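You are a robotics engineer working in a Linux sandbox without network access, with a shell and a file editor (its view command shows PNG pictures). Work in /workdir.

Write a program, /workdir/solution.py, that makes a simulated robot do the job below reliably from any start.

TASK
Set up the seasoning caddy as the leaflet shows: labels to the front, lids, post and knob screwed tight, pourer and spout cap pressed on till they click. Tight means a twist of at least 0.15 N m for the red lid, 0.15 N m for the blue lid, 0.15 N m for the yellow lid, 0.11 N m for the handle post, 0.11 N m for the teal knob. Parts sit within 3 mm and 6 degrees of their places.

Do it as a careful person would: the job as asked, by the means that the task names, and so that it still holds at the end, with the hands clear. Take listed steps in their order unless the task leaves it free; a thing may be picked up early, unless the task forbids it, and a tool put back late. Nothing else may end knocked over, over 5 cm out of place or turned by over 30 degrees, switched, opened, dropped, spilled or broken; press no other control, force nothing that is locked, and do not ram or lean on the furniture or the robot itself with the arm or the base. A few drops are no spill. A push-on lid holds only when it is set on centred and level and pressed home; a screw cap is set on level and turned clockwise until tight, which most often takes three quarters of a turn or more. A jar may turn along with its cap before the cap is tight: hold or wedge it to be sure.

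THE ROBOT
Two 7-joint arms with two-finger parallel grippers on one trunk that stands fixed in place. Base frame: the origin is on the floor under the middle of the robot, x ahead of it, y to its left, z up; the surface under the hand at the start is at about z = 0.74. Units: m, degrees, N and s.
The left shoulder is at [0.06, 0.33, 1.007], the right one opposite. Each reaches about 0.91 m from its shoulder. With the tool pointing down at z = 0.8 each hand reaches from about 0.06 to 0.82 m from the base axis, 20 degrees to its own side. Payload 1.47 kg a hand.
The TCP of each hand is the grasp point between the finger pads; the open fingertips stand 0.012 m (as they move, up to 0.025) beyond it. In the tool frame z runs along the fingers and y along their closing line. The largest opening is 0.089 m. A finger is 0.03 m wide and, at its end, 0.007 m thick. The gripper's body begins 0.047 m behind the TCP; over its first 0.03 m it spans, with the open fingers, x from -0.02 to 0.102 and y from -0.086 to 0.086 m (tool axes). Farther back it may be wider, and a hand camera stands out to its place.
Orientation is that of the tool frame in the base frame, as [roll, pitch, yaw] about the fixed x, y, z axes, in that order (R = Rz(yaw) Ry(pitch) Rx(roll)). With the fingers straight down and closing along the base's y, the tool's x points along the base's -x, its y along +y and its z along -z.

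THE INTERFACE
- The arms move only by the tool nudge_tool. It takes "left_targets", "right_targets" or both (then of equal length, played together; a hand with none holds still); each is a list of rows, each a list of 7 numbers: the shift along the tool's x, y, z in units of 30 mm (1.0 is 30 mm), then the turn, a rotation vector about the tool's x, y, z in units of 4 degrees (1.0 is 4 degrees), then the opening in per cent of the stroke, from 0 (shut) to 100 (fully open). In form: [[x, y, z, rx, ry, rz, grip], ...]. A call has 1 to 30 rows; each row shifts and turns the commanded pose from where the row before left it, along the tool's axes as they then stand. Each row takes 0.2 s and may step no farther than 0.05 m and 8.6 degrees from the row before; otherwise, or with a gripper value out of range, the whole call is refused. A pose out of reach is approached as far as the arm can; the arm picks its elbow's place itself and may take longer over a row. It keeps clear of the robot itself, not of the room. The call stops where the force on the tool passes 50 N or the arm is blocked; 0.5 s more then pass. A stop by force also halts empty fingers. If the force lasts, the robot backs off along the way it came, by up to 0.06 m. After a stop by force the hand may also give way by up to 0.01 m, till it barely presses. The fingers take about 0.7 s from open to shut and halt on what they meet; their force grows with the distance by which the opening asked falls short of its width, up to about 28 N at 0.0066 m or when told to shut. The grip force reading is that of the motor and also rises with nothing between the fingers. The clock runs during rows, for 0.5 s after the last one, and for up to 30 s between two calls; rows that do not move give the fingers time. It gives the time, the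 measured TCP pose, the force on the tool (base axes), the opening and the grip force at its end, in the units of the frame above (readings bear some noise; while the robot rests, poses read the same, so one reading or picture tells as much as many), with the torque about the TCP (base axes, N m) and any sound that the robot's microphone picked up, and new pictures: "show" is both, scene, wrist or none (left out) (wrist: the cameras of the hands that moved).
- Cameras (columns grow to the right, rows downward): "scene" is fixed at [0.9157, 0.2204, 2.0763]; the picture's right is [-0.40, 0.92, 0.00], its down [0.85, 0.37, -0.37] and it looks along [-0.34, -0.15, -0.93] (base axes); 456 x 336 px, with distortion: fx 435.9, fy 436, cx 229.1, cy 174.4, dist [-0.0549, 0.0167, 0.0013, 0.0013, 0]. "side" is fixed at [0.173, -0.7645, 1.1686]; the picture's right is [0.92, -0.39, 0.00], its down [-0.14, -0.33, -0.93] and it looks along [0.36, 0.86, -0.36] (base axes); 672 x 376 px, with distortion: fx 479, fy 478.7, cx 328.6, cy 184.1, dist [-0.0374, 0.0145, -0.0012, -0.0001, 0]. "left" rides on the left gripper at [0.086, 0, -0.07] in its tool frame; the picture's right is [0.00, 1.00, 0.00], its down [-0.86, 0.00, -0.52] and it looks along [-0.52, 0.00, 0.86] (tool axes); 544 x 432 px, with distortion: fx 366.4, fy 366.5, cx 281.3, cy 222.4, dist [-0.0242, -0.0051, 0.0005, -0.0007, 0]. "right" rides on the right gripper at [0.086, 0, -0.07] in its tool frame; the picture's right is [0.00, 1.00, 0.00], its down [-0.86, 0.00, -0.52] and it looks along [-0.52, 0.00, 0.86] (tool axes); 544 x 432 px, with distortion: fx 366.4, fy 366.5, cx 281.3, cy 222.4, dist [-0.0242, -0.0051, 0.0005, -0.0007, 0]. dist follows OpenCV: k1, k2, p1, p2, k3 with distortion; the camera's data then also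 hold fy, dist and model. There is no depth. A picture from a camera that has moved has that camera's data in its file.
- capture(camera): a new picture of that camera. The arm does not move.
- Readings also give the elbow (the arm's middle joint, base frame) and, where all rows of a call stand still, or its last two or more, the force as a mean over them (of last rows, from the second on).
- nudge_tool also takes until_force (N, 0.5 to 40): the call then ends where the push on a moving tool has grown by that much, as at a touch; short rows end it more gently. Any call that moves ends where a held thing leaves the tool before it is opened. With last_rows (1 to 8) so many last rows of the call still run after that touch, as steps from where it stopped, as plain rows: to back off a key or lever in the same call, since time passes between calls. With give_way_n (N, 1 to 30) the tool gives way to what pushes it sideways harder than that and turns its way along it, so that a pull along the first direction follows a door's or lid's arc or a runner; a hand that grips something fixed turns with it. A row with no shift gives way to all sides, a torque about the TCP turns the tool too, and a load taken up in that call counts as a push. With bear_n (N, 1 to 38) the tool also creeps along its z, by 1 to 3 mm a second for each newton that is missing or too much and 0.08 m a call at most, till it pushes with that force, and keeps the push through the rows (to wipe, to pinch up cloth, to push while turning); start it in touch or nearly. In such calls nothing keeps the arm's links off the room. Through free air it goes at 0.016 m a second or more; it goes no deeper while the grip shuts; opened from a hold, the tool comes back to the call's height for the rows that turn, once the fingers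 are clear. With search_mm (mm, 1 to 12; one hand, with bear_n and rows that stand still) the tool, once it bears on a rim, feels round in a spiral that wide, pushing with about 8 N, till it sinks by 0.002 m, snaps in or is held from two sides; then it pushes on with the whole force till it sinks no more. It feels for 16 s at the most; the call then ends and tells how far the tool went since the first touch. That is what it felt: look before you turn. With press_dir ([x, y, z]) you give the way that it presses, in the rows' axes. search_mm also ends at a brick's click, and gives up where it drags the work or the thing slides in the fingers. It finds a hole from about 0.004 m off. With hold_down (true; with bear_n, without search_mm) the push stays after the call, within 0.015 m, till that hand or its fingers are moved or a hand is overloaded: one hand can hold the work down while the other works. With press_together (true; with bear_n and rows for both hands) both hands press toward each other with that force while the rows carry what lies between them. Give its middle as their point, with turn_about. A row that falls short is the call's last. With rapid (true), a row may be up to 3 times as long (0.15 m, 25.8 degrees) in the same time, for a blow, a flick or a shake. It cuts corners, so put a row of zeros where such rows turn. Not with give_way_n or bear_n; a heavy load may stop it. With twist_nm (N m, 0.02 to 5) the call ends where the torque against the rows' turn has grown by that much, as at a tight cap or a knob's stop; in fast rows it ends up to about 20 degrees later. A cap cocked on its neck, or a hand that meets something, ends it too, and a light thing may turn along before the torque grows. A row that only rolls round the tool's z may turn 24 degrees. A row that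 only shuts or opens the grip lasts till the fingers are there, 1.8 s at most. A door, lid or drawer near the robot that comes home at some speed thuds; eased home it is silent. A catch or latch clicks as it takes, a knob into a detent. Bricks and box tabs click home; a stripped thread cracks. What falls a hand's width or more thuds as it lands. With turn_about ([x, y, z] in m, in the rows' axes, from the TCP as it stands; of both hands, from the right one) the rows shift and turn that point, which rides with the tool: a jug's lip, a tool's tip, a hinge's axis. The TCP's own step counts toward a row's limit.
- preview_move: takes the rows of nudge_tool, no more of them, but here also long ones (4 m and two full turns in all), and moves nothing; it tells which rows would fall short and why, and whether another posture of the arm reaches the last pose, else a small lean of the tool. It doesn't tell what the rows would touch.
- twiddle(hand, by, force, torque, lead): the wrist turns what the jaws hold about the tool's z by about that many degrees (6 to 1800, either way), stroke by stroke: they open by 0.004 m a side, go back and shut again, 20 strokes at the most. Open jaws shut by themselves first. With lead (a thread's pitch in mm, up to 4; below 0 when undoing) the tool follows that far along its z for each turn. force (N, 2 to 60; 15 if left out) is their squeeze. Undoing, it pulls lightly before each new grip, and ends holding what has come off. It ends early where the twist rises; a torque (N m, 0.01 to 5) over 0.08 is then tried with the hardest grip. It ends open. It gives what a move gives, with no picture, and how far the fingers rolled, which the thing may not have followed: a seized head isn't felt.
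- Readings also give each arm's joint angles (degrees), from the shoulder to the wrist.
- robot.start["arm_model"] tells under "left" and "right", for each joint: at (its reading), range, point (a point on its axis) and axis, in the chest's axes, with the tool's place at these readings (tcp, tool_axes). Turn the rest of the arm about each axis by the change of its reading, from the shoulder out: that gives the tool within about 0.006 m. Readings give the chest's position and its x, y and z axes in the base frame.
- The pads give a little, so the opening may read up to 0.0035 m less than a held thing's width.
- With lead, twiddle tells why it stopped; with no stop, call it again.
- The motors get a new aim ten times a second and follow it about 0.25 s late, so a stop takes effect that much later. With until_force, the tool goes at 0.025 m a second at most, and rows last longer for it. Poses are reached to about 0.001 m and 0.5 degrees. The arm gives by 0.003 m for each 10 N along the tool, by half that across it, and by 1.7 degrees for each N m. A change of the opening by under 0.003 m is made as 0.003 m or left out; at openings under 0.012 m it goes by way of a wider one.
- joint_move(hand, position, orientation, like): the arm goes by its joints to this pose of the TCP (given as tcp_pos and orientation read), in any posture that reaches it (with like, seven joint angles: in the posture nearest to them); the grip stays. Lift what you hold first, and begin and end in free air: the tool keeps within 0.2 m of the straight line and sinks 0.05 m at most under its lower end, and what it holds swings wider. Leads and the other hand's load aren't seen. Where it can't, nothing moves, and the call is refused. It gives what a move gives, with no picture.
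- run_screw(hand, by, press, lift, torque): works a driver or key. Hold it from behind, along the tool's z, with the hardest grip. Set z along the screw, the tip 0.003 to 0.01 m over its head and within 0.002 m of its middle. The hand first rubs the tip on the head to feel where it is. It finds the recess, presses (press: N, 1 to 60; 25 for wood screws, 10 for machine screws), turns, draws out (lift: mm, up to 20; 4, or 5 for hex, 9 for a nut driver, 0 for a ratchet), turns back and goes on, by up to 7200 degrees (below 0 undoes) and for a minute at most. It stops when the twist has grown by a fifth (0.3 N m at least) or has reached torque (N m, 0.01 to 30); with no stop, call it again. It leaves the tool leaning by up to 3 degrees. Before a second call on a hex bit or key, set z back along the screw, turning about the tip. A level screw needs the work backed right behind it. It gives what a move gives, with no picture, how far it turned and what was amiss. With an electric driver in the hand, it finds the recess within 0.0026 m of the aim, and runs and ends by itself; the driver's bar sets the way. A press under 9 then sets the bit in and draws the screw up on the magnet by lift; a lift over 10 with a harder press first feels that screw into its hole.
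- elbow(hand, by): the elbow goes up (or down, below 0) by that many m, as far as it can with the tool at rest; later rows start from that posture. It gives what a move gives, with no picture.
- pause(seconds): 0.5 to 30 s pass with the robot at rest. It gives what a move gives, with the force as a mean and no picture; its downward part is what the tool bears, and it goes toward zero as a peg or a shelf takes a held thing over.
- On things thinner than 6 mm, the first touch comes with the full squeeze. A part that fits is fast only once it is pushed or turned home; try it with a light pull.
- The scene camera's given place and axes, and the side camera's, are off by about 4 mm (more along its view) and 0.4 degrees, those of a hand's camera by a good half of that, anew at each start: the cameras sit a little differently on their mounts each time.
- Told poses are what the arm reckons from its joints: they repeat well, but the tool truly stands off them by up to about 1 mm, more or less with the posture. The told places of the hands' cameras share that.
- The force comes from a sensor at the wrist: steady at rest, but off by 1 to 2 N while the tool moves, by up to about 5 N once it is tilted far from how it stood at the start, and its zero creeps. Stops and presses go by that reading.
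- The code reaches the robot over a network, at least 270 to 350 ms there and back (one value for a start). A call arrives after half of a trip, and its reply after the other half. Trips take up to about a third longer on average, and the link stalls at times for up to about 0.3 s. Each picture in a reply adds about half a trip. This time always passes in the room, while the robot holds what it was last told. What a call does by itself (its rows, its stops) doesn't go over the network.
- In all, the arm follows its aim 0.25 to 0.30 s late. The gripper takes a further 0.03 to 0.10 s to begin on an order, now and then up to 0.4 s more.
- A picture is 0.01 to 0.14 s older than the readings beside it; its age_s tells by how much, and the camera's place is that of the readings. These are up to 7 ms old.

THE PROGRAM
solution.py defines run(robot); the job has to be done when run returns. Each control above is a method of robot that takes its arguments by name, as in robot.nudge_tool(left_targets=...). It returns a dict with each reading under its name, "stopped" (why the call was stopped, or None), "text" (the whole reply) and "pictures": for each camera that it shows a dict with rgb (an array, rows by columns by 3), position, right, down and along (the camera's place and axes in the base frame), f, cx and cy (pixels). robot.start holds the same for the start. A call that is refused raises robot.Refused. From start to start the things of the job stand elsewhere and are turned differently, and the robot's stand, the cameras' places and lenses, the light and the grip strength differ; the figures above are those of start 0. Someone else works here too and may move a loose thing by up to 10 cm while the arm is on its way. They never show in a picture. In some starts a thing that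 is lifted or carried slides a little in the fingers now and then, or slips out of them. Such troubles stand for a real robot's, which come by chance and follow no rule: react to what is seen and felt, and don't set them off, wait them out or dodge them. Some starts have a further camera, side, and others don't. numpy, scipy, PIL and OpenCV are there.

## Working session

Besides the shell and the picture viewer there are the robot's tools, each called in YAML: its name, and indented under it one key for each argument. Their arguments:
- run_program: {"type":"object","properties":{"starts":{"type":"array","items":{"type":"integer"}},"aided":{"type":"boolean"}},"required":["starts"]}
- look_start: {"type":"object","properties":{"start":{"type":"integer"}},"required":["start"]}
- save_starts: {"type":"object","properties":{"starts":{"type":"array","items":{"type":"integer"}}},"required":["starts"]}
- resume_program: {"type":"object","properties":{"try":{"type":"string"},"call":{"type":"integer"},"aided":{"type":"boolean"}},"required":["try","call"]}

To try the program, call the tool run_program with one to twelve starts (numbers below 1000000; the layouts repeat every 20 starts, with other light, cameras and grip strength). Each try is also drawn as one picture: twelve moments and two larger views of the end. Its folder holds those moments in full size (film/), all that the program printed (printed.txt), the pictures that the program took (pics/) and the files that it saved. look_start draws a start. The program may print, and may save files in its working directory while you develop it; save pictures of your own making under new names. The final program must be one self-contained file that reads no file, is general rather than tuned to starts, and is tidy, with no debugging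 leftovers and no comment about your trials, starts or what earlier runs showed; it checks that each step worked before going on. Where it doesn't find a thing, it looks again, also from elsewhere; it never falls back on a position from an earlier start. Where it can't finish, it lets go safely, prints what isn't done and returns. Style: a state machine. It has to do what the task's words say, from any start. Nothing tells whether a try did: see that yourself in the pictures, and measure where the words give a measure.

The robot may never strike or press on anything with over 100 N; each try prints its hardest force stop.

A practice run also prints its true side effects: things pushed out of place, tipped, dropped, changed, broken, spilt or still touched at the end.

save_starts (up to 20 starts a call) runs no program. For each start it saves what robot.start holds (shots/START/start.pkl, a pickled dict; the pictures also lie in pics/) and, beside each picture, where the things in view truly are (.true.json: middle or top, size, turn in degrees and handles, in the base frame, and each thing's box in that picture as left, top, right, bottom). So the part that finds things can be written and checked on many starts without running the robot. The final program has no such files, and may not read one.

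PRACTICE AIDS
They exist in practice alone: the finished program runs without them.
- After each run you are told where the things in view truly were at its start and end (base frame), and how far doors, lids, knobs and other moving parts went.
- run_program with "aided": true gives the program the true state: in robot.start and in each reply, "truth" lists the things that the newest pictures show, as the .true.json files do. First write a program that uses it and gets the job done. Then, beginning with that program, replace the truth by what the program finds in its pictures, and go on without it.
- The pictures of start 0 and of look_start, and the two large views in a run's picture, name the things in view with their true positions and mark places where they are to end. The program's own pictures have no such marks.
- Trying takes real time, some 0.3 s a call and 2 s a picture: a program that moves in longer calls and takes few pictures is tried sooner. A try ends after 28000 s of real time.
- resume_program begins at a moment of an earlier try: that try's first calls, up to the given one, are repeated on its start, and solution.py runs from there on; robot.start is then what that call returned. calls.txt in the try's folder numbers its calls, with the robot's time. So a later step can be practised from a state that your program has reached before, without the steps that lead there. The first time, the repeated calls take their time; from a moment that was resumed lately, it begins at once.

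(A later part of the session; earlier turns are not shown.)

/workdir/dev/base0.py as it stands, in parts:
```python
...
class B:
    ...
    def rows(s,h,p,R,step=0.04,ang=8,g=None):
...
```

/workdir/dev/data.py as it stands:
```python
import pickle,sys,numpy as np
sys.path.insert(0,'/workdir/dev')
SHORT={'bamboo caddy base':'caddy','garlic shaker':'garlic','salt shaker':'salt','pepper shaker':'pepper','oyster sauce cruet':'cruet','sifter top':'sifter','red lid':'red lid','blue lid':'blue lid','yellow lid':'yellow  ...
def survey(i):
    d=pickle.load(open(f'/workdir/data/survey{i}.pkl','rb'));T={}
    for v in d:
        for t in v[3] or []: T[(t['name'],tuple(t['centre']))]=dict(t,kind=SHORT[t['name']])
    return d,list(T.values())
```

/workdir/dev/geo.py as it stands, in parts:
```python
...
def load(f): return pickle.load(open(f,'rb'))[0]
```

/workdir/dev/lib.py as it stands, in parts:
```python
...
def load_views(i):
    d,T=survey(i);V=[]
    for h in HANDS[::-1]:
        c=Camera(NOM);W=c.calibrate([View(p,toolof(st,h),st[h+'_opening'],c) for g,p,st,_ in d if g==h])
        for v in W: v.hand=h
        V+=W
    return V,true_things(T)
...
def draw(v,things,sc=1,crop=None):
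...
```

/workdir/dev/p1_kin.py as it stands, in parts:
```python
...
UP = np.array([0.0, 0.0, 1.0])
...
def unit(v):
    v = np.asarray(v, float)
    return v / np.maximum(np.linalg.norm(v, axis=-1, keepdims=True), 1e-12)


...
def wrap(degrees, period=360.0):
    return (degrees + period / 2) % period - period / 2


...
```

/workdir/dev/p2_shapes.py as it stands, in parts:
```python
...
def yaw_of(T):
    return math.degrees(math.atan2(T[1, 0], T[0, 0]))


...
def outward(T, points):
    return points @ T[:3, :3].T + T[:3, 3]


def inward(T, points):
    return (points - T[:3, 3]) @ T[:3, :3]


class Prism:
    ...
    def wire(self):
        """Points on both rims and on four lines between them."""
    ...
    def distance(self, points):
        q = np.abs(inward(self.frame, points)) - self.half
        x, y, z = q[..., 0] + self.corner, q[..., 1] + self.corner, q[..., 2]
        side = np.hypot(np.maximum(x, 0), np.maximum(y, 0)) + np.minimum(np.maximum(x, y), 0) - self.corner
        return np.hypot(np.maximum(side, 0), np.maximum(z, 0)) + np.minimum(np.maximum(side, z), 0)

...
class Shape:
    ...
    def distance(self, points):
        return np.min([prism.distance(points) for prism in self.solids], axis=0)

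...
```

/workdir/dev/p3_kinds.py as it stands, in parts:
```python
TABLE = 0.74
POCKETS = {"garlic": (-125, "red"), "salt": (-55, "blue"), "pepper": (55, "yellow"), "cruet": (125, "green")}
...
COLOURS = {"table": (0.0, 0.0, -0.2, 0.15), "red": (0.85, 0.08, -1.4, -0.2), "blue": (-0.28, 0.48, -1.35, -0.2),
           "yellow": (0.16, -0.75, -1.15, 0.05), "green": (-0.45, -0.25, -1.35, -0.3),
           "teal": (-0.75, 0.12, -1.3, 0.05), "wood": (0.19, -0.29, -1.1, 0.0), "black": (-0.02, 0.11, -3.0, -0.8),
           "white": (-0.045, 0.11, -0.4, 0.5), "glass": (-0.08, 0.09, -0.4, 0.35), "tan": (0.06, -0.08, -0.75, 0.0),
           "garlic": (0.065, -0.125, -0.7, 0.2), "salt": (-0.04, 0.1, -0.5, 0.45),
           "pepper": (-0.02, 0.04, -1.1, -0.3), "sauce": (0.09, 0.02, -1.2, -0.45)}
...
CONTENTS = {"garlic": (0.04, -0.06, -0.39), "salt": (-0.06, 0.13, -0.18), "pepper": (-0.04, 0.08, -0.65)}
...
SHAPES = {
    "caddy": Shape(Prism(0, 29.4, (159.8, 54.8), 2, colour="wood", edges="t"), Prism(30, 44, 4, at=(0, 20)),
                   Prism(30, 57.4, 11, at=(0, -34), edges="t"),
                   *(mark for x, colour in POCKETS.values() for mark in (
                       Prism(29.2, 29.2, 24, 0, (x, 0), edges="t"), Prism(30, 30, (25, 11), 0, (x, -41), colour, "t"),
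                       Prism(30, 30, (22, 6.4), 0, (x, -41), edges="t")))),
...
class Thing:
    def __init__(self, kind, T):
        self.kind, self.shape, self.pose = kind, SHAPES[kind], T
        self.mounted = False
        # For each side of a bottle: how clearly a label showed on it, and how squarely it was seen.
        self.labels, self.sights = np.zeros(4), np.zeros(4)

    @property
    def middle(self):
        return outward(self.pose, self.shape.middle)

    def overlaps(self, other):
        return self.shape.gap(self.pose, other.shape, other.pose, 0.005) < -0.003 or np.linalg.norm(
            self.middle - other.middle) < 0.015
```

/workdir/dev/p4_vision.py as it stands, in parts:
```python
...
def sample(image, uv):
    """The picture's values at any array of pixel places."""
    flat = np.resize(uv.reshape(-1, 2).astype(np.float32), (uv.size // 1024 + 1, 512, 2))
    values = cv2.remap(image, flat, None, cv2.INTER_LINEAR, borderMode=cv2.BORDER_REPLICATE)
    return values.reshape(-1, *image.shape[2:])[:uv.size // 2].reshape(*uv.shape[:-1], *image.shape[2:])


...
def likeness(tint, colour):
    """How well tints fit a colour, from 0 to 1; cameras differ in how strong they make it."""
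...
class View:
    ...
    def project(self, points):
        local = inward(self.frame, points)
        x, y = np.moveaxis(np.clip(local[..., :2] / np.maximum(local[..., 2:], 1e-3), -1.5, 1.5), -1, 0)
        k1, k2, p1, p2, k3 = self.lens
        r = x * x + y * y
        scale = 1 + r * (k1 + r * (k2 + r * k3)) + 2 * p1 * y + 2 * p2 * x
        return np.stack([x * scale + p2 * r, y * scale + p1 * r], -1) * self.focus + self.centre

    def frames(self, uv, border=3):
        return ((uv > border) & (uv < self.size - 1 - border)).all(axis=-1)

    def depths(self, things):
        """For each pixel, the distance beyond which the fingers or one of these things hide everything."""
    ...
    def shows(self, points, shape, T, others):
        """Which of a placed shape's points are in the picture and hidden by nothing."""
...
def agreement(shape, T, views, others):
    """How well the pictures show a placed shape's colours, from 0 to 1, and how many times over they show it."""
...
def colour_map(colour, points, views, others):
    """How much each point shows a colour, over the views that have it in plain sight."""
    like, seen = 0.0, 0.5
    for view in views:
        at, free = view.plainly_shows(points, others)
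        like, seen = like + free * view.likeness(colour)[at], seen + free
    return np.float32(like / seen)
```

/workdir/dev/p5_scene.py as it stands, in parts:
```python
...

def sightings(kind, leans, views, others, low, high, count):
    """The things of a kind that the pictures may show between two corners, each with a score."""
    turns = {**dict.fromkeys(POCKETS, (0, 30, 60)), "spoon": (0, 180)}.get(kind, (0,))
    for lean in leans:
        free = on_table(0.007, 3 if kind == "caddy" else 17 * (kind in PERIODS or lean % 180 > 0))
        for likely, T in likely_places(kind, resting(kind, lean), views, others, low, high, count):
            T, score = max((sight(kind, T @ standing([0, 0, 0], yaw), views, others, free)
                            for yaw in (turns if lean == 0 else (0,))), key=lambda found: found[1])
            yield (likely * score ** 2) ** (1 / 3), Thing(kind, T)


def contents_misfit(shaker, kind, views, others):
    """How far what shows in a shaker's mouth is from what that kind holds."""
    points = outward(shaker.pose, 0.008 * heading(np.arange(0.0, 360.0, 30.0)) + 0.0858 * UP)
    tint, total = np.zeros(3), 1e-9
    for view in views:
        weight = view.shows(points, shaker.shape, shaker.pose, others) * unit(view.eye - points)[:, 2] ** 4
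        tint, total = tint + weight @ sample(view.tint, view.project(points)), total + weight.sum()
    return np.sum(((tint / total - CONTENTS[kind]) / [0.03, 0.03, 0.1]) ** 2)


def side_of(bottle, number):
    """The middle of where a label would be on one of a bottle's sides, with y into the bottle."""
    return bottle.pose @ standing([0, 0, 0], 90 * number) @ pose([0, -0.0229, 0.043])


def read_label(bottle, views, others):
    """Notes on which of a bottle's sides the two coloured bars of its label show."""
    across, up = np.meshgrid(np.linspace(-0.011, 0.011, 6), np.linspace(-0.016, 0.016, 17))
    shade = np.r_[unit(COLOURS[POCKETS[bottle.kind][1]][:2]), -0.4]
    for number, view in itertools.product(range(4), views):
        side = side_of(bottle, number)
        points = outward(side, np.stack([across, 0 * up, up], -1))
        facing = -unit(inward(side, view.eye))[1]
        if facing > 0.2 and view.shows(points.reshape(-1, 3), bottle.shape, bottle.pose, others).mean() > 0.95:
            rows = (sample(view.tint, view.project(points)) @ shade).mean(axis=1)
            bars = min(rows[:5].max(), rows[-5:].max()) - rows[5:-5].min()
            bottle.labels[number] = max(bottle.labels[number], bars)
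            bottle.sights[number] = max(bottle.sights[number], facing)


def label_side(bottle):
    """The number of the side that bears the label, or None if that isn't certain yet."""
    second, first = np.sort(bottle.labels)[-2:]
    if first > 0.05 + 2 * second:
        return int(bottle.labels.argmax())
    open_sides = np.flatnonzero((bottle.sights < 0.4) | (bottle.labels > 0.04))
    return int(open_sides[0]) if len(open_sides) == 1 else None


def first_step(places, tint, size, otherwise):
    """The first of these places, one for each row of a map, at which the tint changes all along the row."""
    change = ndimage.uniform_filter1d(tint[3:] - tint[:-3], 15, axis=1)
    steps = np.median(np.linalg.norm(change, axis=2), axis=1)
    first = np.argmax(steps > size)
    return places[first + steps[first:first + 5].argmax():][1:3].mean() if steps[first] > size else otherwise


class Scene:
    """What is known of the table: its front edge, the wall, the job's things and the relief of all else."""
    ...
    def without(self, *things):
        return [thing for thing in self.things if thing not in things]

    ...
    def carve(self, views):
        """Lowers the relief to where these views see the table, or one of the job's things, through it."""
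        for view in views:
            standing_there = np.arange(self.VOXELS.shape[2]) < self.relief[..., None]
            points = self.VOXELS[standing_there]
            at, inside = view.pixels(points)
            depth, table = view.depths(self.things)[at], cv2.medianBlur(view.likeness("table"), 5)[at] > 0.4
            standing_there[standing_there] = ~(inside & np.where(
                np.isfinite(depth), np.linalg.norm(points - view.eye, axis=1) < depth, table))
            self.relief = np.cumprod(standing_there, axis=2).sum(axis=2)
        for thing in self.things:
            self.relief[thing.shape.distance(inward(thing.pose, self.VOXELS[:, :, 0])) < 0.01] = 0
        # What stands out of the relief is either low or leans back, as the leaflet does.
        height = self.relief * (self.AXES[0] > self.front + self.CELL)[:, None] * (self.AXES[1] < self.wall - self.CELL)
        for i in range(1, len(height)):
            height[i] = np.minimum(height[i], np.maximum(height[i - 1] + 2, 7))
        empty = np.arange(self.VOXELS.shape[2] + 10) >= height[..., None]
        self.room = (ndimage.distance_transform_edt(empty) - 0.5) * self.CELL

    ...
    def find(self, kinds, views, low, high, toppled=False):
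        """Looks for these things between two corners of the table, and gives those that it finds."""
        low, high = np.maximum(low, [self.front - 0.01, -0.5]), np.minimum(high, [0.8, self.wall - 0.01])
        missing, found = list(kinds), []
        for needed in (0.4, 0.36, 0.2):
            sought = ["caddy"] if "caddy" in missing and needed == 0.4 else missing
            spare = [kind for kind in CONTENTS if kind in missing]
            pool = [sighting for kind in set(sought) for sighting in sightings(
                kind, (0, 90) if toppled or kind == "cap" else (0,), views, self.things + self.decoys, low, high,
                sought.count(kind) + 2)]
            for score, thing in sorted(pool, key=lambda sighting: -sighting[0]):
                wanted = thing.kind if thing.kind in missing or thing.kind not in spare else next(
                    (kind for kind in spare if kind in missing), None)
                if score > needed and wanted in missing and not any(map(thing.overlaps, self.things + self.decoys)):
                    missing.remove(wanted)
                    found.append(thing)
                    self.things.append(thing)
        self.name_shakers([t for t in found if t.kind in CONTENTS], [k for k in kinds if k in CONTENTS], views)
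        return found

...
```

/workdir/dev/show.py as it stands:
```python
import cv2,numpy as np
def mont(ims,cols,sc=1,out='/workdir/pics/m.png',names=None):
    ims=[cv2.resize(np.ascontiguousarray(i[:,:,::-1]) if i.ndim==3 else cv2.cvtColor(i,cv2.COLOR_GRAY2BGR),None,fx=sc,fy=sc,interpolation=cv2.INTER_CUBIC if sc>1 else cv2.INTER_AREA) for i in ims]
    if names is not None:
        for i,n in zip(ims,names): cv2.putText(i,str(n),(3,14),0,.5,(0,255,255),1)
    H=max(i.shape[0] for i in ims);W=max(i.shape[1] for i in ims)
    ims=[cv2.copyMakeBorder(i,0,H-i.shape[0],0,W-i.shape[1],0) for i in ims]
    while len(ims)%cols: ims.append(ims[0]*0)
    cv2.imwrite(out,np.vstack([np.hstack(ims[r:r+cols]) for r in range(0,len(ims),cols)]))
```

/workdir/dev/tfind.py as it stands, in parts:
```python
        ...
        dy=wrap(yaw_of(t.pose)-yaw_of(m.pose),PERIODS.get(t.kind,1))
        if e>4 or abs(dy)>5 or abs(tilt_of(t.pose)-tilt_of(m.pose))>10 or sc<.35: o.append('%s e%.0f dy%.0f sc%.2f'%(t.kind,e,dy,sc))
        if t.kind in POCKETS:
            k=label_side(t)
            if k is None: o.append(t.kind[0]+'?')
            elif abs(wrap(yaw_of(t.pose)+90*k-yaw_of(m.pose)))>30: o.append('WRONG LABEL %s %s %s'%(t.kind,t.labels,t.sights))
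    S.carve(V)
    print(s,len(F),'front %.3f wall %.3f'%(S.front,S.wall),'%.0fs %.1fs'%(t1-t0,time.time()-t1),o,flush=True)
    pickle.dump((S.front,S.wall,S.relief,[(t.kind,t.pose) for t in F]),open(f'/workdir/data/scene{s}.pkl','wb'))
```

View /workdir/pics/m.png

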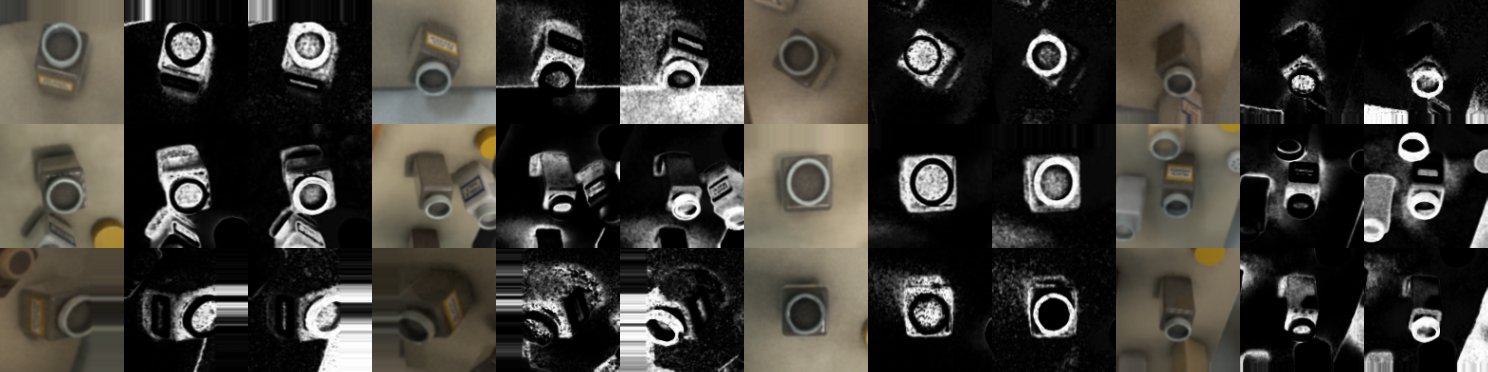

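```bash
cd /workdir && export OMP_NUM_THREADS=1 OPENBLAS_NUM_THREADS=1 && python3 - <<'E'
s=open('dev/p5_scene.py').read()
s=s.replace('''            yield (likely * score ** 2) ** (1 / 3), Thing(kind, T)
''','''            thing = Thing(kind, T)
            yield (likely * score ** 2 * min(1, table_round(thing, views, others) / 0.3) ** 2) ** (1 / 3), thing
''')
s=s.replace('''def sightings(''','''def table_round(thing, views, others):
    """The share of the ground round a thing that looks like the table."""
    outline = outward(thing.pose, thing.shape.wire[::7]) * [1, 1, 0] + TABLE * UP
    away = unit((outline - thing.middle) * [1, 1, 0])
    return colour_map("table", np.vstack([outline + 0.015 * away, outline + 0.04 * away]), views, others).mean()


def sightings(''')
s=s.replace('''    """How far what shows in a shaker's mouth is from what that kind holds."""''','''    """How far a shaker is from being of this kind, by what shows in its mouth and by its label's colour."""''')
s=s.replace('''    return np.sum(((tint / total - CONTENTS[kind]) / [0.03, 0.03, 0.1]) ** 2)''','''    label = shaker.labels[:, list(POCKETS).index(kind)].max()
    return np.sum(((tint / total - CONTENTS[kind]) / [0.03, 0.03, 0.1]) ** 2) - 100 * label''')
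s=s.replace('''    shade = np.r_[unit(COLOURS[POCKETS[bottle.kind][1]][:2]), -0.4]
''','''    shades = np.array([[*unit(COLOURS[colour][:2]), -0.4] for _, colour in POCKETS.values()]).T
''')
s=s.replace('''            rows = (sample(view.tint, view.project(points)) @ shade).mean(axis=1)
            bars = min(rows[:5].max(), rows[-5:].max()) - rows[5:-5].min()
            bottle.labels[number] = max(bottle.labels[number], bars)
''','''            rows = sample(view.tint, view.project(points)).mean(axis=1) @ shades
            bars = np.minimum(rows[:5].max(axis=0), rows[-5:].max(axis=0)) - rows[5:-5].min(axis=0)
            bottle.labels[number] = np.maximum(bottle.labels[number], bars)
''')
old=s[s.index("def label_side"):s.index("def first_step")]
s=s.replace(old,'''def label_sides(bottle):
    """The numbers of the sides that may still bear the label, the likeliest first."""
    shown = bottle.labels.max(axis=1)
    sides = sorted(range(4), key=lambda side: 0.1 * bottle.sights[side] - shown[side])
    if shown[sides[0]] > 0.05 + 2 * shown[sides[1:]].max():
        return sides[:1]
    return [side for side in sides if bottle.sights[side] < 0.4 or shown[side] > 0.04] or sides


''')
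old=s[s.index("        self.name_shakers([t for"):]
s=s.replace(old,'''        self.name_shakers([thing for thing in found if thing.kind in CONTENTS], kinds, views)
        return found

    def name_shakers(self, shakers, kinds, views):
        """Gives these shakers those of the kinds that suit them best, taken together."""
        kinds = [kind for kind in kinds if kind in CONTENTS]
        misfits = {(shaker, kind): contents_misfit(shaker, kind, views, self.without(shaker))
                   for shaker in shakers for kind in kinds}
        names = min(itertools.permutations(kinds, len(shakers)), key=lambda order: sum(
            misfits[pair] for pair in zip(shakers, order)))
        for shaker, kind in zip(shakers, names):
            shaker.kind, shaker.shape = kind, SHAPES[kind]
''')
open('dev/p5_scene.py','w').write(s)
s=open('dev/p3_kinds.py').read()
s=s.replace('''        # For each side of a bottle: how clearly a label showed on it, and how squarely it was seen.
        self.labels, self.sights = np.zeros(4), np.zeros(4)''','''        # For each side of a bottle: how clearly each pocket's label showed on it, and how squarely it was seen.
        self.labels, self.sights = np.zeros((4, len(POCKETS))), np.zeros(4)''')
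open('dev/p3_kinds.py','w').write(s)
s=open('dev/tfind.py').read()
s=s.replace('''            k=label_side(t)
            if k is None: o.append(t.kind[0]+'?')
            elif''','''            ks=label_sides(t);k=ks[0];kt=int(round(wrap(yaw_of(m.pose)-yaw_of(t.pose))/90))%4
            L.append((np.delete(t.labels.max(1),kt).max(),t.labels[kt].max() if t.sights[kt]>.4 else 9))
            if len(ks)==1 and t.labels[k].max()>.05 and list(POCKETS)[t.labels[k].argmax()]!=t.kind: o.append('colour %s %s'%(t.kind,t.labels[k]))
            if len(ks)>1: o.append(t.kind[0]+str(len(ks))+'?'+'!'*(kt not in ks))
            elif''').replace("o=[]","o=[];L=[]").replace("'%.0fs %.1fs'%(t1-t0,time.time()-t1)","'bare %.2f lab %.2f'%(max(l[0] for l in L),min(l[1] for l in L))").replace("if e>4 or abs(dy)>5 or","if e>6 or abs(dy)>8*(1+99*(t.kind=='spoon')) or")
open('dev/tfind.py','w').write(s)
E
(python3 dev/tfind.py 0 1 2 3 4 5 6 7 8 9 > /tmp/o1 2>&1 & python3 dev/tfind.py 10 11 12 13 14 15 16 17 18 19 > /tmp/o2 2>&1; wait); cat /tmp/o1 /tmp/o2 | cut -c1-170
```

```text
0 16 front 0.347 wall 0.487 bare 0.22 lab 0.00 ['pepper e203 dy-16 sc0.33', 'colour pepper [0.08 0.22 0.   0.11]', 'WRONG LABEL pepper [[0.08 0.22 0.   0.11]\n [0.   0.01
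1 16 front 0.247 wall 0.487 bare 0.05 lab 0.42 ['s2?', 'p3?', 'c3?']
2 16 front 0.345 wall 0.489 bare 0.02 lab 0.36 ['p2?', 'c3?']
3 16 front 0.247 wall 0.535 bare 0.03 lab 0.56 ['s2?', 'g3?']
4 16 front 0.297 wall 0.537 bare 0.03 lab 0.53 ['s2?']
5 16 front 0.347 wall 0.585 bare 0.04 lab 0.66 ['colour pepper [0.11 0.3  0.26 0.09]']
6 16 front 0.347 wall 0.487 bare 0.02 lab 0.72 ['s2?', 'c3?']
7 16 front 0.297 wall 0.487 bare 0.03 lab 9.00 ['g2?', 's3?', 'cap e3 dy-0 sc0.38', 'p2?']
8 16 front 0.199 wall 0.539 bare 0.01 lab 0.88 ['s3?', 'g3?', 'p2?']
9 16 front 0.197 wall 0.535 bare 0.03 lab 9.00 ['g3?', 'p2?', 'c2?']
10 16 front 0.197 wall 0.487 bare 0.03 lab 0.46 ['p2?', 'c2?']
11 16 front 0.197 wall 0.537 bare 0.04 lab 0.35 ['g2?', 'c2?']
12 16 front 0.247 wall 0.537 bare 0.03 lab 0.24 ['salt e2 dy-10 sc0.47', 'g3?', 'p2?', 'colour cruet [0.1  0.08 0.2  0.2 ]']
13 16 front 0.197 wall 0.535 bare 0.02 lab 0.32 []
14 16 front 0.197 wall 0.537 bare 0.05 lab 0.43 ['cap e3 dy0 sc0.58', 'p2?', 'c3?']
15 16 front 0.247 wall 0.487 bare 0.03 lab 9.00 ['g2?', 'colour cruet [0.17 0.21 0.4  0.39]']
16 16 front 0.197 wall 0.485 bare 0.03 lab 0.40 ['p3?', 'c2?']
17 16 front 0.347 wall 0.485 bare 0.03 lab 0.55 ['p2?']
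18 16 front 0.297 wall 0.587 bare 0.02 lab 0.52 ['p3?', 'c3?']
19 16 front 0.197 wall 0.587 bare 0.06 lab 0.50 ['s2?']
```

```bash
cd /workdir && export OMP_NUM_THREADS=1 OPENBLAS_NUM_THREADS=1 && cat > /tmp/a.py <<'E'
exec(open('/workdir/dev/lib.py').read())
V,TH=load_views(0)
K=[x for x in TH if x.kind=='caddy']
for kind in CONTENTS:
    for sc,t in sightings(kind,(0,),V,K,(.34,-.5),(.8,.477),3):
        print(kind,t.middle[:2],'sc %.2f round %.2f'%(sc,table_round(t,V,K)),np.array(agreement(t.shape,t.pose,V,[])),'%.1f'%contents_misfit(t,kind,V,[]))
        if kind=='salt' and t.middle[0]>.75 and t.middle[1]>.2: F=t
ims=[]
for v in V:
    if v.frames(v.project(F.middle)): ims+=[draw(v,[F]),(v.likeness('table')*255).astype(np.uint8)]
mont(ims,4,.7)
E
python3 /tmp/a.py
```

```text
garlic [0.4  0.26] sc 0.49 round 0.71 [0.75 4.75] 2.2
garlic [0.44 0.27] sc 0.17 round 0.56 [0.28 5.04] 6.9
garlic [ 0.5  -0.35] sc 0.20 round 0.60 [0.28 1.75] 17.4
salt [0.53 0.22] sc 0.47 round 0.63 [0.8 3.8] 0.6
salt [0.76 0.24] sc 0.37 round 0.35 [0.7  0.75] 11.4
salt [0.77 0.16] sc 0.30 round 0.39 [0.68 0.71] 8.9
pepper [0.5  0.42] sc 0.35 round 0.57 [0.55 2.48] 1.3
pepper [ 0.43 -0.49] sc 0.23 round 0.55 [0.37 0.63] 9.5
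pepper [ 0.49 -0.49] sc 0.21 round 0.52 [0.37 0.65] 7.1
```

View /workdir/pics/m.png

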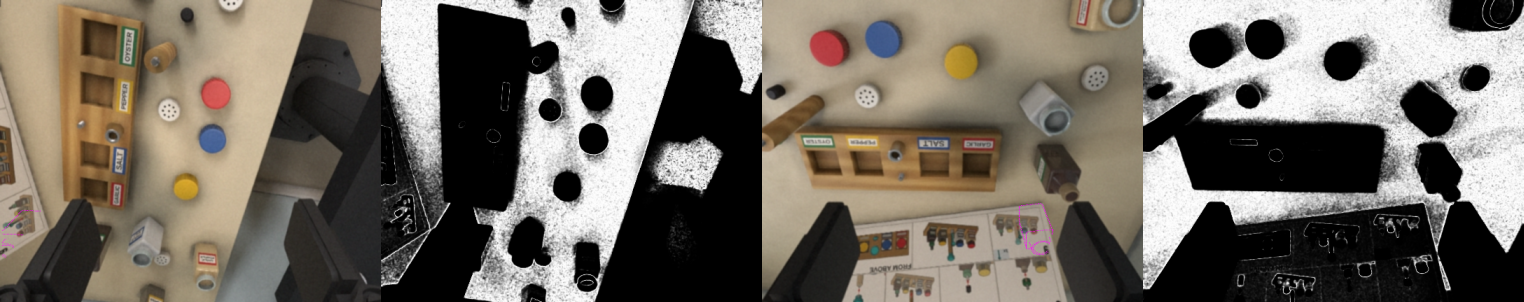

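```bash
cd /workdir && export OMP_NUM_THREADS=1 OPENBLAS_NUM_THREADS=1 && python3 - <<'E'
s=open('dev/p5_scene.py').read()
s=s.replace('''            yield (likely * score ** 2 * min(1, table_round(thing, views, others) / 0.3) ** 2) ** (1 / 3), thing
''','''            score *= min(1, table_round(thing, views, others) / 0.3)
            if kind in CONTENTS and lean == 0:
                score *= 1.1 * math.exp(-contents_misfit(thing, kind, views, others) / 30)
            yield (likely * score ** 2) ** (1 / 3), thing
''')
s=s.replace('''    shades = np.array([[*unit(COLOURS[colour][:2]), -0.4] for _, colour in POCKETS.values()]).T
''','''    shades = np.array([[*unit(COLOURS[colour][:2]), 0] for _, colour in POCKETS.values()] + [[0, 0, -0.4]]).T
''')
open('dev/p5_scene.py','w').write(s)
s=open('dev/p3_kinds.py').read()
s=s.replace('''how clearly each pocket's label showed on it, and how squarely it was seen.
        self.labels, self.sights = np.zeros((4, len(POCKETS))), np.zeros(4)''','''how clearly bars of each label's colour, or dark ones, showed on it,
        # and how squarely it was seen.
        self.labels, self.sights = np.zeros((4, len(POCKETS) + 1)), np.zeros(4)''')
open('dev/p3_kinds.py','w').write(s)
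s=open('dev/tfind.py').read()
s=s.replace("t.labels[k].argmax()","t.labels[k,:4].argmax()").replace("%(t.kind,t.labels,t.sights)","%(t.kind,'','')")
open('dev/tfind.py','w').write(s)
E
(python3 dev/tfind.py 0 1 2 3 4 5 6 7 8 9 > /tmp/o1 2>&1 & python3 dev/tfind.py 10 11 12 13 14 15 16 17 18 19 > /tmp/o2 2>&1; wait); cat /tmp/o1 /tmp/o2 | cut -d' ' -f1,2,7- | cut -c1-170
cat > /tmp/a.py <<'E'
exec(open('/workdir/dev/lib.py').read())
ims=[]
for s in range(12):
    S=Scene(.5);S.front,S.wall,S.relief,F=pickle.load(open(f'/workdir/data/scene{s}.pkl','rb'));S.things=[Thing(*f) for f in F];S.carve([])
    H=(S.room<0).sum(2);im=cv2.applyColorMap((H*9).clip(0,255).astype(np.uint8),cv2.COLORMAP_TURBO)[:,:,::-1].copy()
    for t in S.things: im[t.shape.distance(inward(t.pose,S.VOXELS[:,:,0]))<.002]=255
    ims.append(cv2.resize(im[::-1,::-1],None,fx=2.6,fy=2.6,interpolation=cv2.INTER_NEAREST))
mont(ims,4,names=range(12))
E
python3 /tmp/a.py
```

```text
0 16 bare 0.03 lab 0.50 ['colour salt [0.05 0.1  0.17 0.01 0.12]', 'colour cruet [0.19 0.   0.1  0.16 0.21]']
1 16 bare 0.04 lab 0.30 ['s2?', 'p2?', 'c3?']
2 16 bare 0.02 lab 0.20 ['p2?', 'c3?']
3 16 bare 0.02 lab 0.29 ['s2?', 'g3?']
4 16 bare 0.02 lab 0.38 ['s2?', 'colour cruet [0.15 0.   0.07 0.12 0.16]']
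5 16 bare 0.03 lab 0.34 ['colour salt [0.05 0.13 0.16 0.01 0.13]', 'colour garlic [0.46 0.16 0.23 0.59 0.21]', 'colour pepper [0.05 0.31 0.2  0.03 0.07]']
6 16 bare 0.02 lab 0.54 ['s2?', 'c3?']
7 16 bare 0.04 lab 9.00 ['s3?', 'g2?', 'cap e3 dy-0 sc0.38', 'p2?']
8 16 bare 0.01 lab 0.50 ['s3?', 'g3?', 'p2?']
9 16 bare 0.04 lab 9.00 ['g3?', 'colour salt [0.05 0.07 0.11 0.   0.09]', 'p2?', 'c2?']
10 16 bare 0.02 lab 0.26 ['p2?', 'c2?']
11 16 bare 0.03 lab 0.18 ['g2?', 'c2?']
12 16 bare 0.02 lab 0.13 ['salt e2 dy-10 sc0.47', 'p2?', 'g3?', 'colour cruet [0.11 0.   0.07 0.06 0.13]']
13 16 bare 0.02 lab 0.18 ['colour cruet [0.12 0.02 0.05 0.08 0.11]']
14 16 bare 0.03 lab 0.25 ['cap e3 dy0 sc0.58', 'p2?', 'c3?']
15 16 bare 0.02 lab 9.00 ['g2?']
16 16 bare 0.02 lab 0.21 ['p3?', 'c2?']
17 16 bare 0.04 lab 0.30 ['p2?']
18 16 bare 0.03 lab 0.30 ['p3?', 'c3?']
19 16 bare 0.05 lab 0.36 ['s2?', 'c3?']
```

View /workdir/pics/m.png

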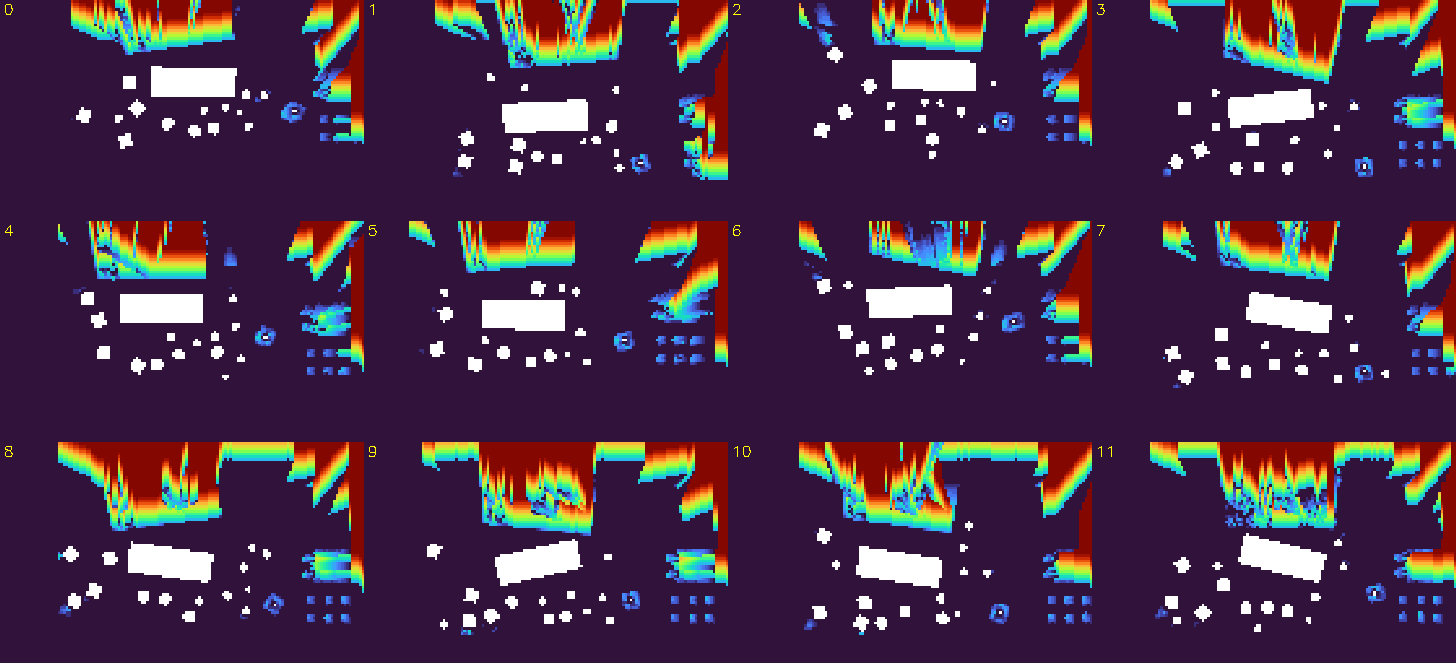

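```bash
cd /workdir && export OMP_NUM_THREADS=1 OPENBLAS_NUM_THREADS=1 && python3 - <<'E'
s=open('dev/p5_scene.py').read()
old=s[s.index("def read_label"):s.index("def first_step")]
s=s.replace(old,'''def read_label(bottle, views, others):
    """Notes on which of a bottle's sides the two coloured bars of its label show, and in what hue."""
    across, up = np.meshgrid(np.linspace(-0.011, 0.011, 6), np.linspace(-0.016, 0.016, 17))
    shades = np.array([[*unit(COLOURS[colour][:2]), -0.4] for _, colour in POCKETS.values()]).T
    for number, view in itertools.product(range(4), views):
        side = side_of(bottle, number)
        points = outward(side, np.stack([across, 0 * up, up], -1))
        facing = -unit(inward(side, view.eye))[1]
        if facing > 0.2 and view.shows(points.reshape(-1, 3), bottle.shape, bottle.pose, others).mean() > 0.95:
            tint = sample(view.tint, view.project(points)).mean(axis=1)
            rows = tint @ shades
            bars = np.max(np.minimum(rows[:5].max(axis=0), rows[-5:].max(axis=0)) - rows[5:-5].min(axis=0))
            if bars > max(0.15, bottle.bars.max()):
                bottle.label_hue = max(tint[:, :2], key=np.linalg.norm)
            bottle.bars[number] = max(bottle.bars[number], bars)
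            bottle.sights[number] = max(bottle.sights[number], facing)


def label_sides(bottle):
    """The numbers of the sides that may still bear the label, the likeliest first."""
    sides = sorted(range(4), key=lambda side: 0.1 * bottle.sights[side] - bottle.bars[side])
    if bottle.bars[sides[0]] > 0.08 + 2 * bottle.bars[sides[1:]].max():
        return sides[:1]
    return [side for side in sides if bottle.sights[side] < 0.4 or bottle.bars[side] > 0.08] or sides


''')
s=s.replace("    label = shaker.labels[:, list(POCKETS).index(kind)].max()\n","    label = shaker.label_hue @ unit(COLOURS[POCKETS[kind][1]][:2])\n")
old=s[s.index("            depth, table = view.depths"):s.index("            self.relief = np.cumprod")]
s=s.replace(old,'''            patches = ndimage.label(cv2.medianBlur(view.likeness("table"), 5) > 0.4)[0]
            table = (patches[at] > 0) & (np.bincount(patches.ravel())[patches[at]] > 0.03 * patches.size)
            depth = view.depths(self.things)[at]
            standing_there[standing_there] = ~(inside & np.where(
                np.isfinite(depth), np.linalg.norm(points - view.eye, axis=1) < depth, table))
''')
open('dev/p5_scene.py','w').write(s)
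s=open('dev/p3_kinds.py').read()
old=s[s.index("        # For each side of a bottle"):s.index("\n    @property")]
s=s.replace(old,'''        # For each side of a bottle: how clearly a label's bars showed on it, and how squarely it was seen.
        self.bars, self.sights = np.zeros(4), np.zeros(4)
        self.label_hue = np.zeros(2)
''')
open('dev/p3_kinds.py','w').write(s)
s=open('dev/tfind.py').read()
s=s.replace("t.labels.max(1)","t.bars").replace("t.labels[kt].max()","t.bars[kt]")
s=s.replace("if len(ks)==1 and t.labels[k].max()>.05 and list(POCKETS)[t.labels[k,:4].argmax()]!=t.kind: o.append('colour %s %s'%(t.kind,t.labels[k]))","if t.label_hue.any() and t.kind!='cruet' and max(CONTENTS,key=lambda k:t.label_hue@unit(COLOURS[POCKETS[k][1]][:2]))!=t.kind: o.append('colour %s %s'%(t.kind,t.label_hue))")
open('dev/tfind.py','w').write(s)
E
(python3 dev/tfind.py 0 1 2 3 4 5 6 7 8 9 > /tmp/o1 2>&1 & python3 dev/tfind.py 10 11 12 13 14 15 16 17 18 19 > /tmp/o2 2>&1; wait); cat /tmp/o1 /tmp/o2 | cut -d' ' -f1,2,7- | cut -c1-170 | grep -E "colour|WRONG|!|Err|e[0-9][0-9]"; sed -i 's/range(12):/(1,4,6,9,10,11,13,17):/; s/,names=range(12)//' /tmp/a.py; python3 /tmp/a.py
```

```text
(no output)
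```

View /workdir/pics/m.png

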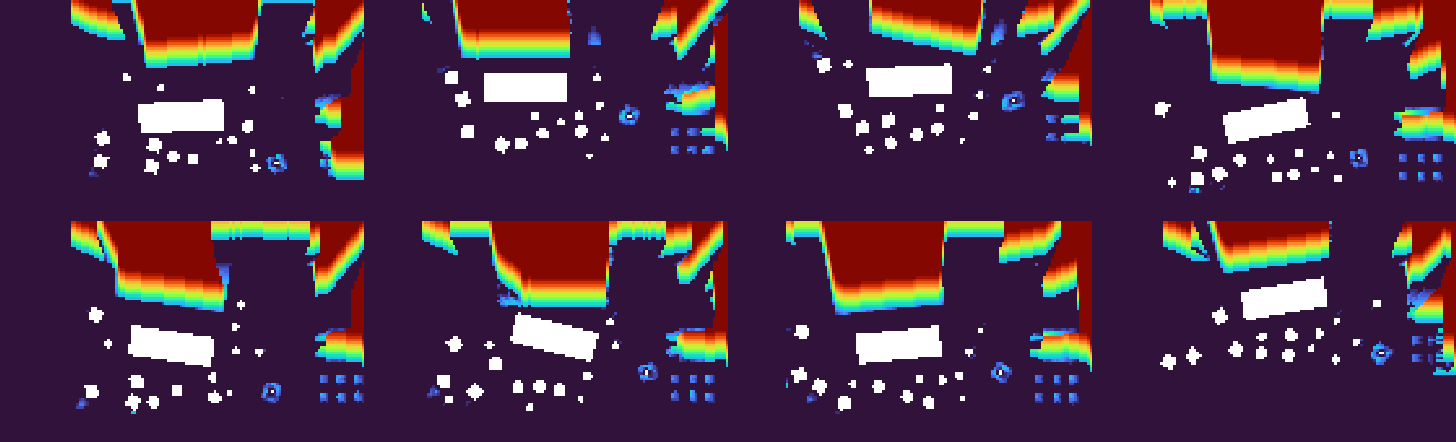

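```bash
cd /workdir
for r in 013 014 015; do echo == $r; sed -n '/^def run/,$p' runs/${r}_start5/solution.py | cut -c1-260 | grep -v -E "^\s*$" | head -16; cat runs/${r}_start5/printed.txt | grep -E "down|twid|spin|bear|T post|T knob|search" | sed -E 's/"stopped in row[^"]*"?/TOUCH/' | cut -c1-200 | head -22; done
```

```text
== 013
def run(robot):
    x=X(robot);h='left';x.see();cy=x.t('caddy')[1]
    def ramp(step,n):
        x.grip(h,0);o=[]
        for i in range(n):
            x.st=robot.nudge_tool(left_targets=[[0,0,0,0,0,step/4,0]]+[[0]*7]*2);o.append(x.st['left_moment'][2])
            ex=[l for l in x.st['text'].split('\n') if not l.startswith(('left','right','time','chest'))]
            if ex:o.append(ex)
        print(o,x.st['left_orientation'])
    c,a,_=x.t('post');R=pointing_down(-30,10);x.grip(h,.05)
    x.go(h,[c[0],c[1],.93],R);x.lin(h,[c[0],c[1],.85],R);x.grip(h,0,'g');x.lin(h,[c[0]-.01,c[1],.99],R,tag='up')
    x.go(h,[.45,.3,1.0],R);x.lin(h,[.45,.3,.86],R);x.dz(h,-.02,until_force=3,step=.003);x.grip(h,.05);x.dz(h,.08);x.see('post')
    c,a,_=x.t('post');x.pick(h,c,0,.86,.05,1.02)
    d=x.cad(0,.022,.92);x.go(h,[d[0],d[1],1.02],pointing_down(0));x.lin(h,d,pointing_down(0));x.see('post',cam=h,save='hold_post')
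    x.dz(h,-.035,until_force=3,step=.002,tag='down');x.see('post',cam=h)
    x.tw(h,by=1800,force=28,torque=.2,lead=2);x.see('post',cam=h);ramp(.7,12)
   T post [0.45, 0.299, 0.811] -88.0 0 [0.74, 0.882] 
   T post [0.609, 0.133, 0.87] -88.0 0 [0.799, 0.941] 
down t 453.5 [0.6087 0.1333 0.9044] yaw 0.0 F [0.2, -0.1, -0.3] M [0.0, -0.03, 0.01] w 0.0245 27.3 [TOUCH]
   T post [0.609, 0.133, 0.855] -88.0 0 [0.784, 0.926] 
twiddle t 519.0 [0.6064 0.1338 0.9007] yaw 159.4 F [0.0, -0.2, -0.2] M [0.02, 0.01, 0.01] w 0.0377 0.1 ['fingers rolled: 1100.0', 'strokes: 7']
   T post [0.606, 0.134, 0.842] -110.0 0 [0.771, 0.913] 
   T post [0.606, 0.134, 0.842] -118.0 0 [0.771, 0.913] 
   T knob [0.61, 0.137, 0.938] 48.0 0 [0.921, 0.956] 
down t 564.7 [0.6088 0.1362 0.9561] yaw 0.3 F [-0.1, -0.2, 0.2] M [0.01, 0.02, 0.01] w 0.0422 27.5 [TOUCH]
   T knob [0.61, 0.136, 0.93] 48.0 0 [0.913, 0.947] 
twiddle t 631.4 [0.6061 0.1341 0.9534] yaw 160.0 F [-0.1, -0.1, -0.1] M [0.01, -0.01, 0.0] w 0.0615 0.2 ['fingers rolled: 1100.0', 'strokes: 7']
   T knob [0.606, 0.134, 0.922] 28.0 0 [0.905, 0.939] 
   T knob [0.606, 0.134, 0.922] 20.0 0 [0.905, 0.939] 
   T post [0.606, 0.134, 0.841] 97.0 0 [0.77, 0.912] 
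== 014
def run(robot):
    x=X(robot);h='left';x.see();cy=x.t('caddy')[1]
    def ramp(step,n):
        x.grip(h,0);o=[]
        for i in range(n):
            x.st=robot.nudge_tool(left_targets=[[0,0,0,0,0,step/4,0]]+[[0]*7]*2);o.append(x.st['left_moment'][2])
            ex=[l for l in x.st['text'].split('\n') if not l.startswith(('left','right','time','chest'))]
            if ex:o.append(ex)
        print(o,x.st['left_orientation'])
    d=x.cad(0,.020,.947);x.go(h,d+.06*UP,pointing_down(0));x.lin(h,d,pointing_down(0))
    x.tw(h,by=1800,force=28,torque=.2,lead=4);x.see('knob','post',cam=h);ramp(1.5,16)
    x.grip(h,.06);x.dz(h,.05);x.see('knob','post','caddy',cam=h,save='done_knob')
    x.go(h,[.35,.3,1.05],pointing_down(0))
    h='right';c,a,_=x.t('spoon')
    for i,(yaw,pit) in enumerate([(a-90,0),(a-90,40),(a+90,0),(a,30)]):
        R=pointing_down(yaw,-pit);al=R@[-.516,0,.857];p=c+.035*UP-al*.18-R@[.086,0,-.07]
twiddle t 729.0 [0.6064 0.1339 0.9448] yaw 159.5 F [-0.1, -0.2, -0.1] M [0.02, 0.0, 0.01] w 0.0615 0.1 ['fingers rolled: 1100.0', 'strokes: 7']
   T knob [0.606, 0.134, 0.919] 0.0 0 [0.902, 0.936] 
   T post [0.606, 0.134, 0.841] 97.0 0 [0.77, 0.912] 
   T knob [0.606, 0.134, 0.918] -24.0 0 [0.901, 0.935] 
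   T post [0.606, 0.134, 0.841] 97.0 0 [0.77, 0.912] 
== 015
def run(robot):
    x=X(robot);h='right';x.see();cy=x.t('caddy')[1];x.g[h]=0
    d=x.cad(0,-.034,.925);R=pointing_down(cy+90);x.go(h,d+[-.03,-.02,.06],R);x.lin(h,d,R);x.see('spoon',cam=h,save='hold_spoon')
    x.dz(h,-.045,until_force=2,step=.002,tag='down');x.see('spoon',cam=h)
    x.grip(h,.04);x.dz(h,.05);x.see('spoon',cam=h,save='done_spoon');x.go(h,[.35,-.35,1.05],pointing_down(0))
    h='left'
    def ramp(step,n):
        x.grip(h,0);o=[]
        for i in range(n):
            x.st=robot.nudge_tool(left_targets=[[0,0,0,0,0,step/4,0]]+[[0]*7]*2);o.append(x.st['left_moment'][2])
            ex=[l for l in x.st['text'].split('\n') if not l.startswith(('left','right','time','chest'))]
            if ex:o.append(ex)
        print(o,x.st['left_orientation'])
    d=x.cad(0,.020,.944);x.go(h,d+.06*UP,pointing_down(0));x.lin(h,d,pointing_down(0));t=time.time();print(x.st['left_joint angles'])
    x.tw(h,by=1800,force=28,torque=.2,lead=1.25);print(time.time()-t,x.st['left_joint angles']);x.see('knob','post',cam=h);ramp(1,24)
    x.grip(h,.06);x.dz(h,.05);x.see('knob','post','caddy','spoon',cam=h,save='done_knob')
down t 818.8 [0.5516 0.1346 0.8867] yaw 0.0 F [0.0, 0.0, -0.1] M [-0.01, -0.02, -0.01] w 0.0275 27.6 [TOUCH]
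twiddle t 857.2 [0.6063 0.134  0.9434] yaw -60.1 F [-0.4, -0.4, -0.3] M [0.04, -0.05, 0.01] w 0.0615 0.0 ['fingers rolled: 278.0', 'strokes: 4', 'stopped: the twist at the wrist rose to the torque ask
   T knob [0.606, 0.134, 0.917] 39.0 0 [0.9, 0.934] 
   T post [0.606, 0.134, 0.841] 71.0 0 [0.77, 0.912] 
   T knob [0.606, 0.134, 0.917] 37.0 0 [0.9, 0.934] 
   T post [0.606, 0.134, 0.841] 70.0 0 [0.77, 0.912] 
```

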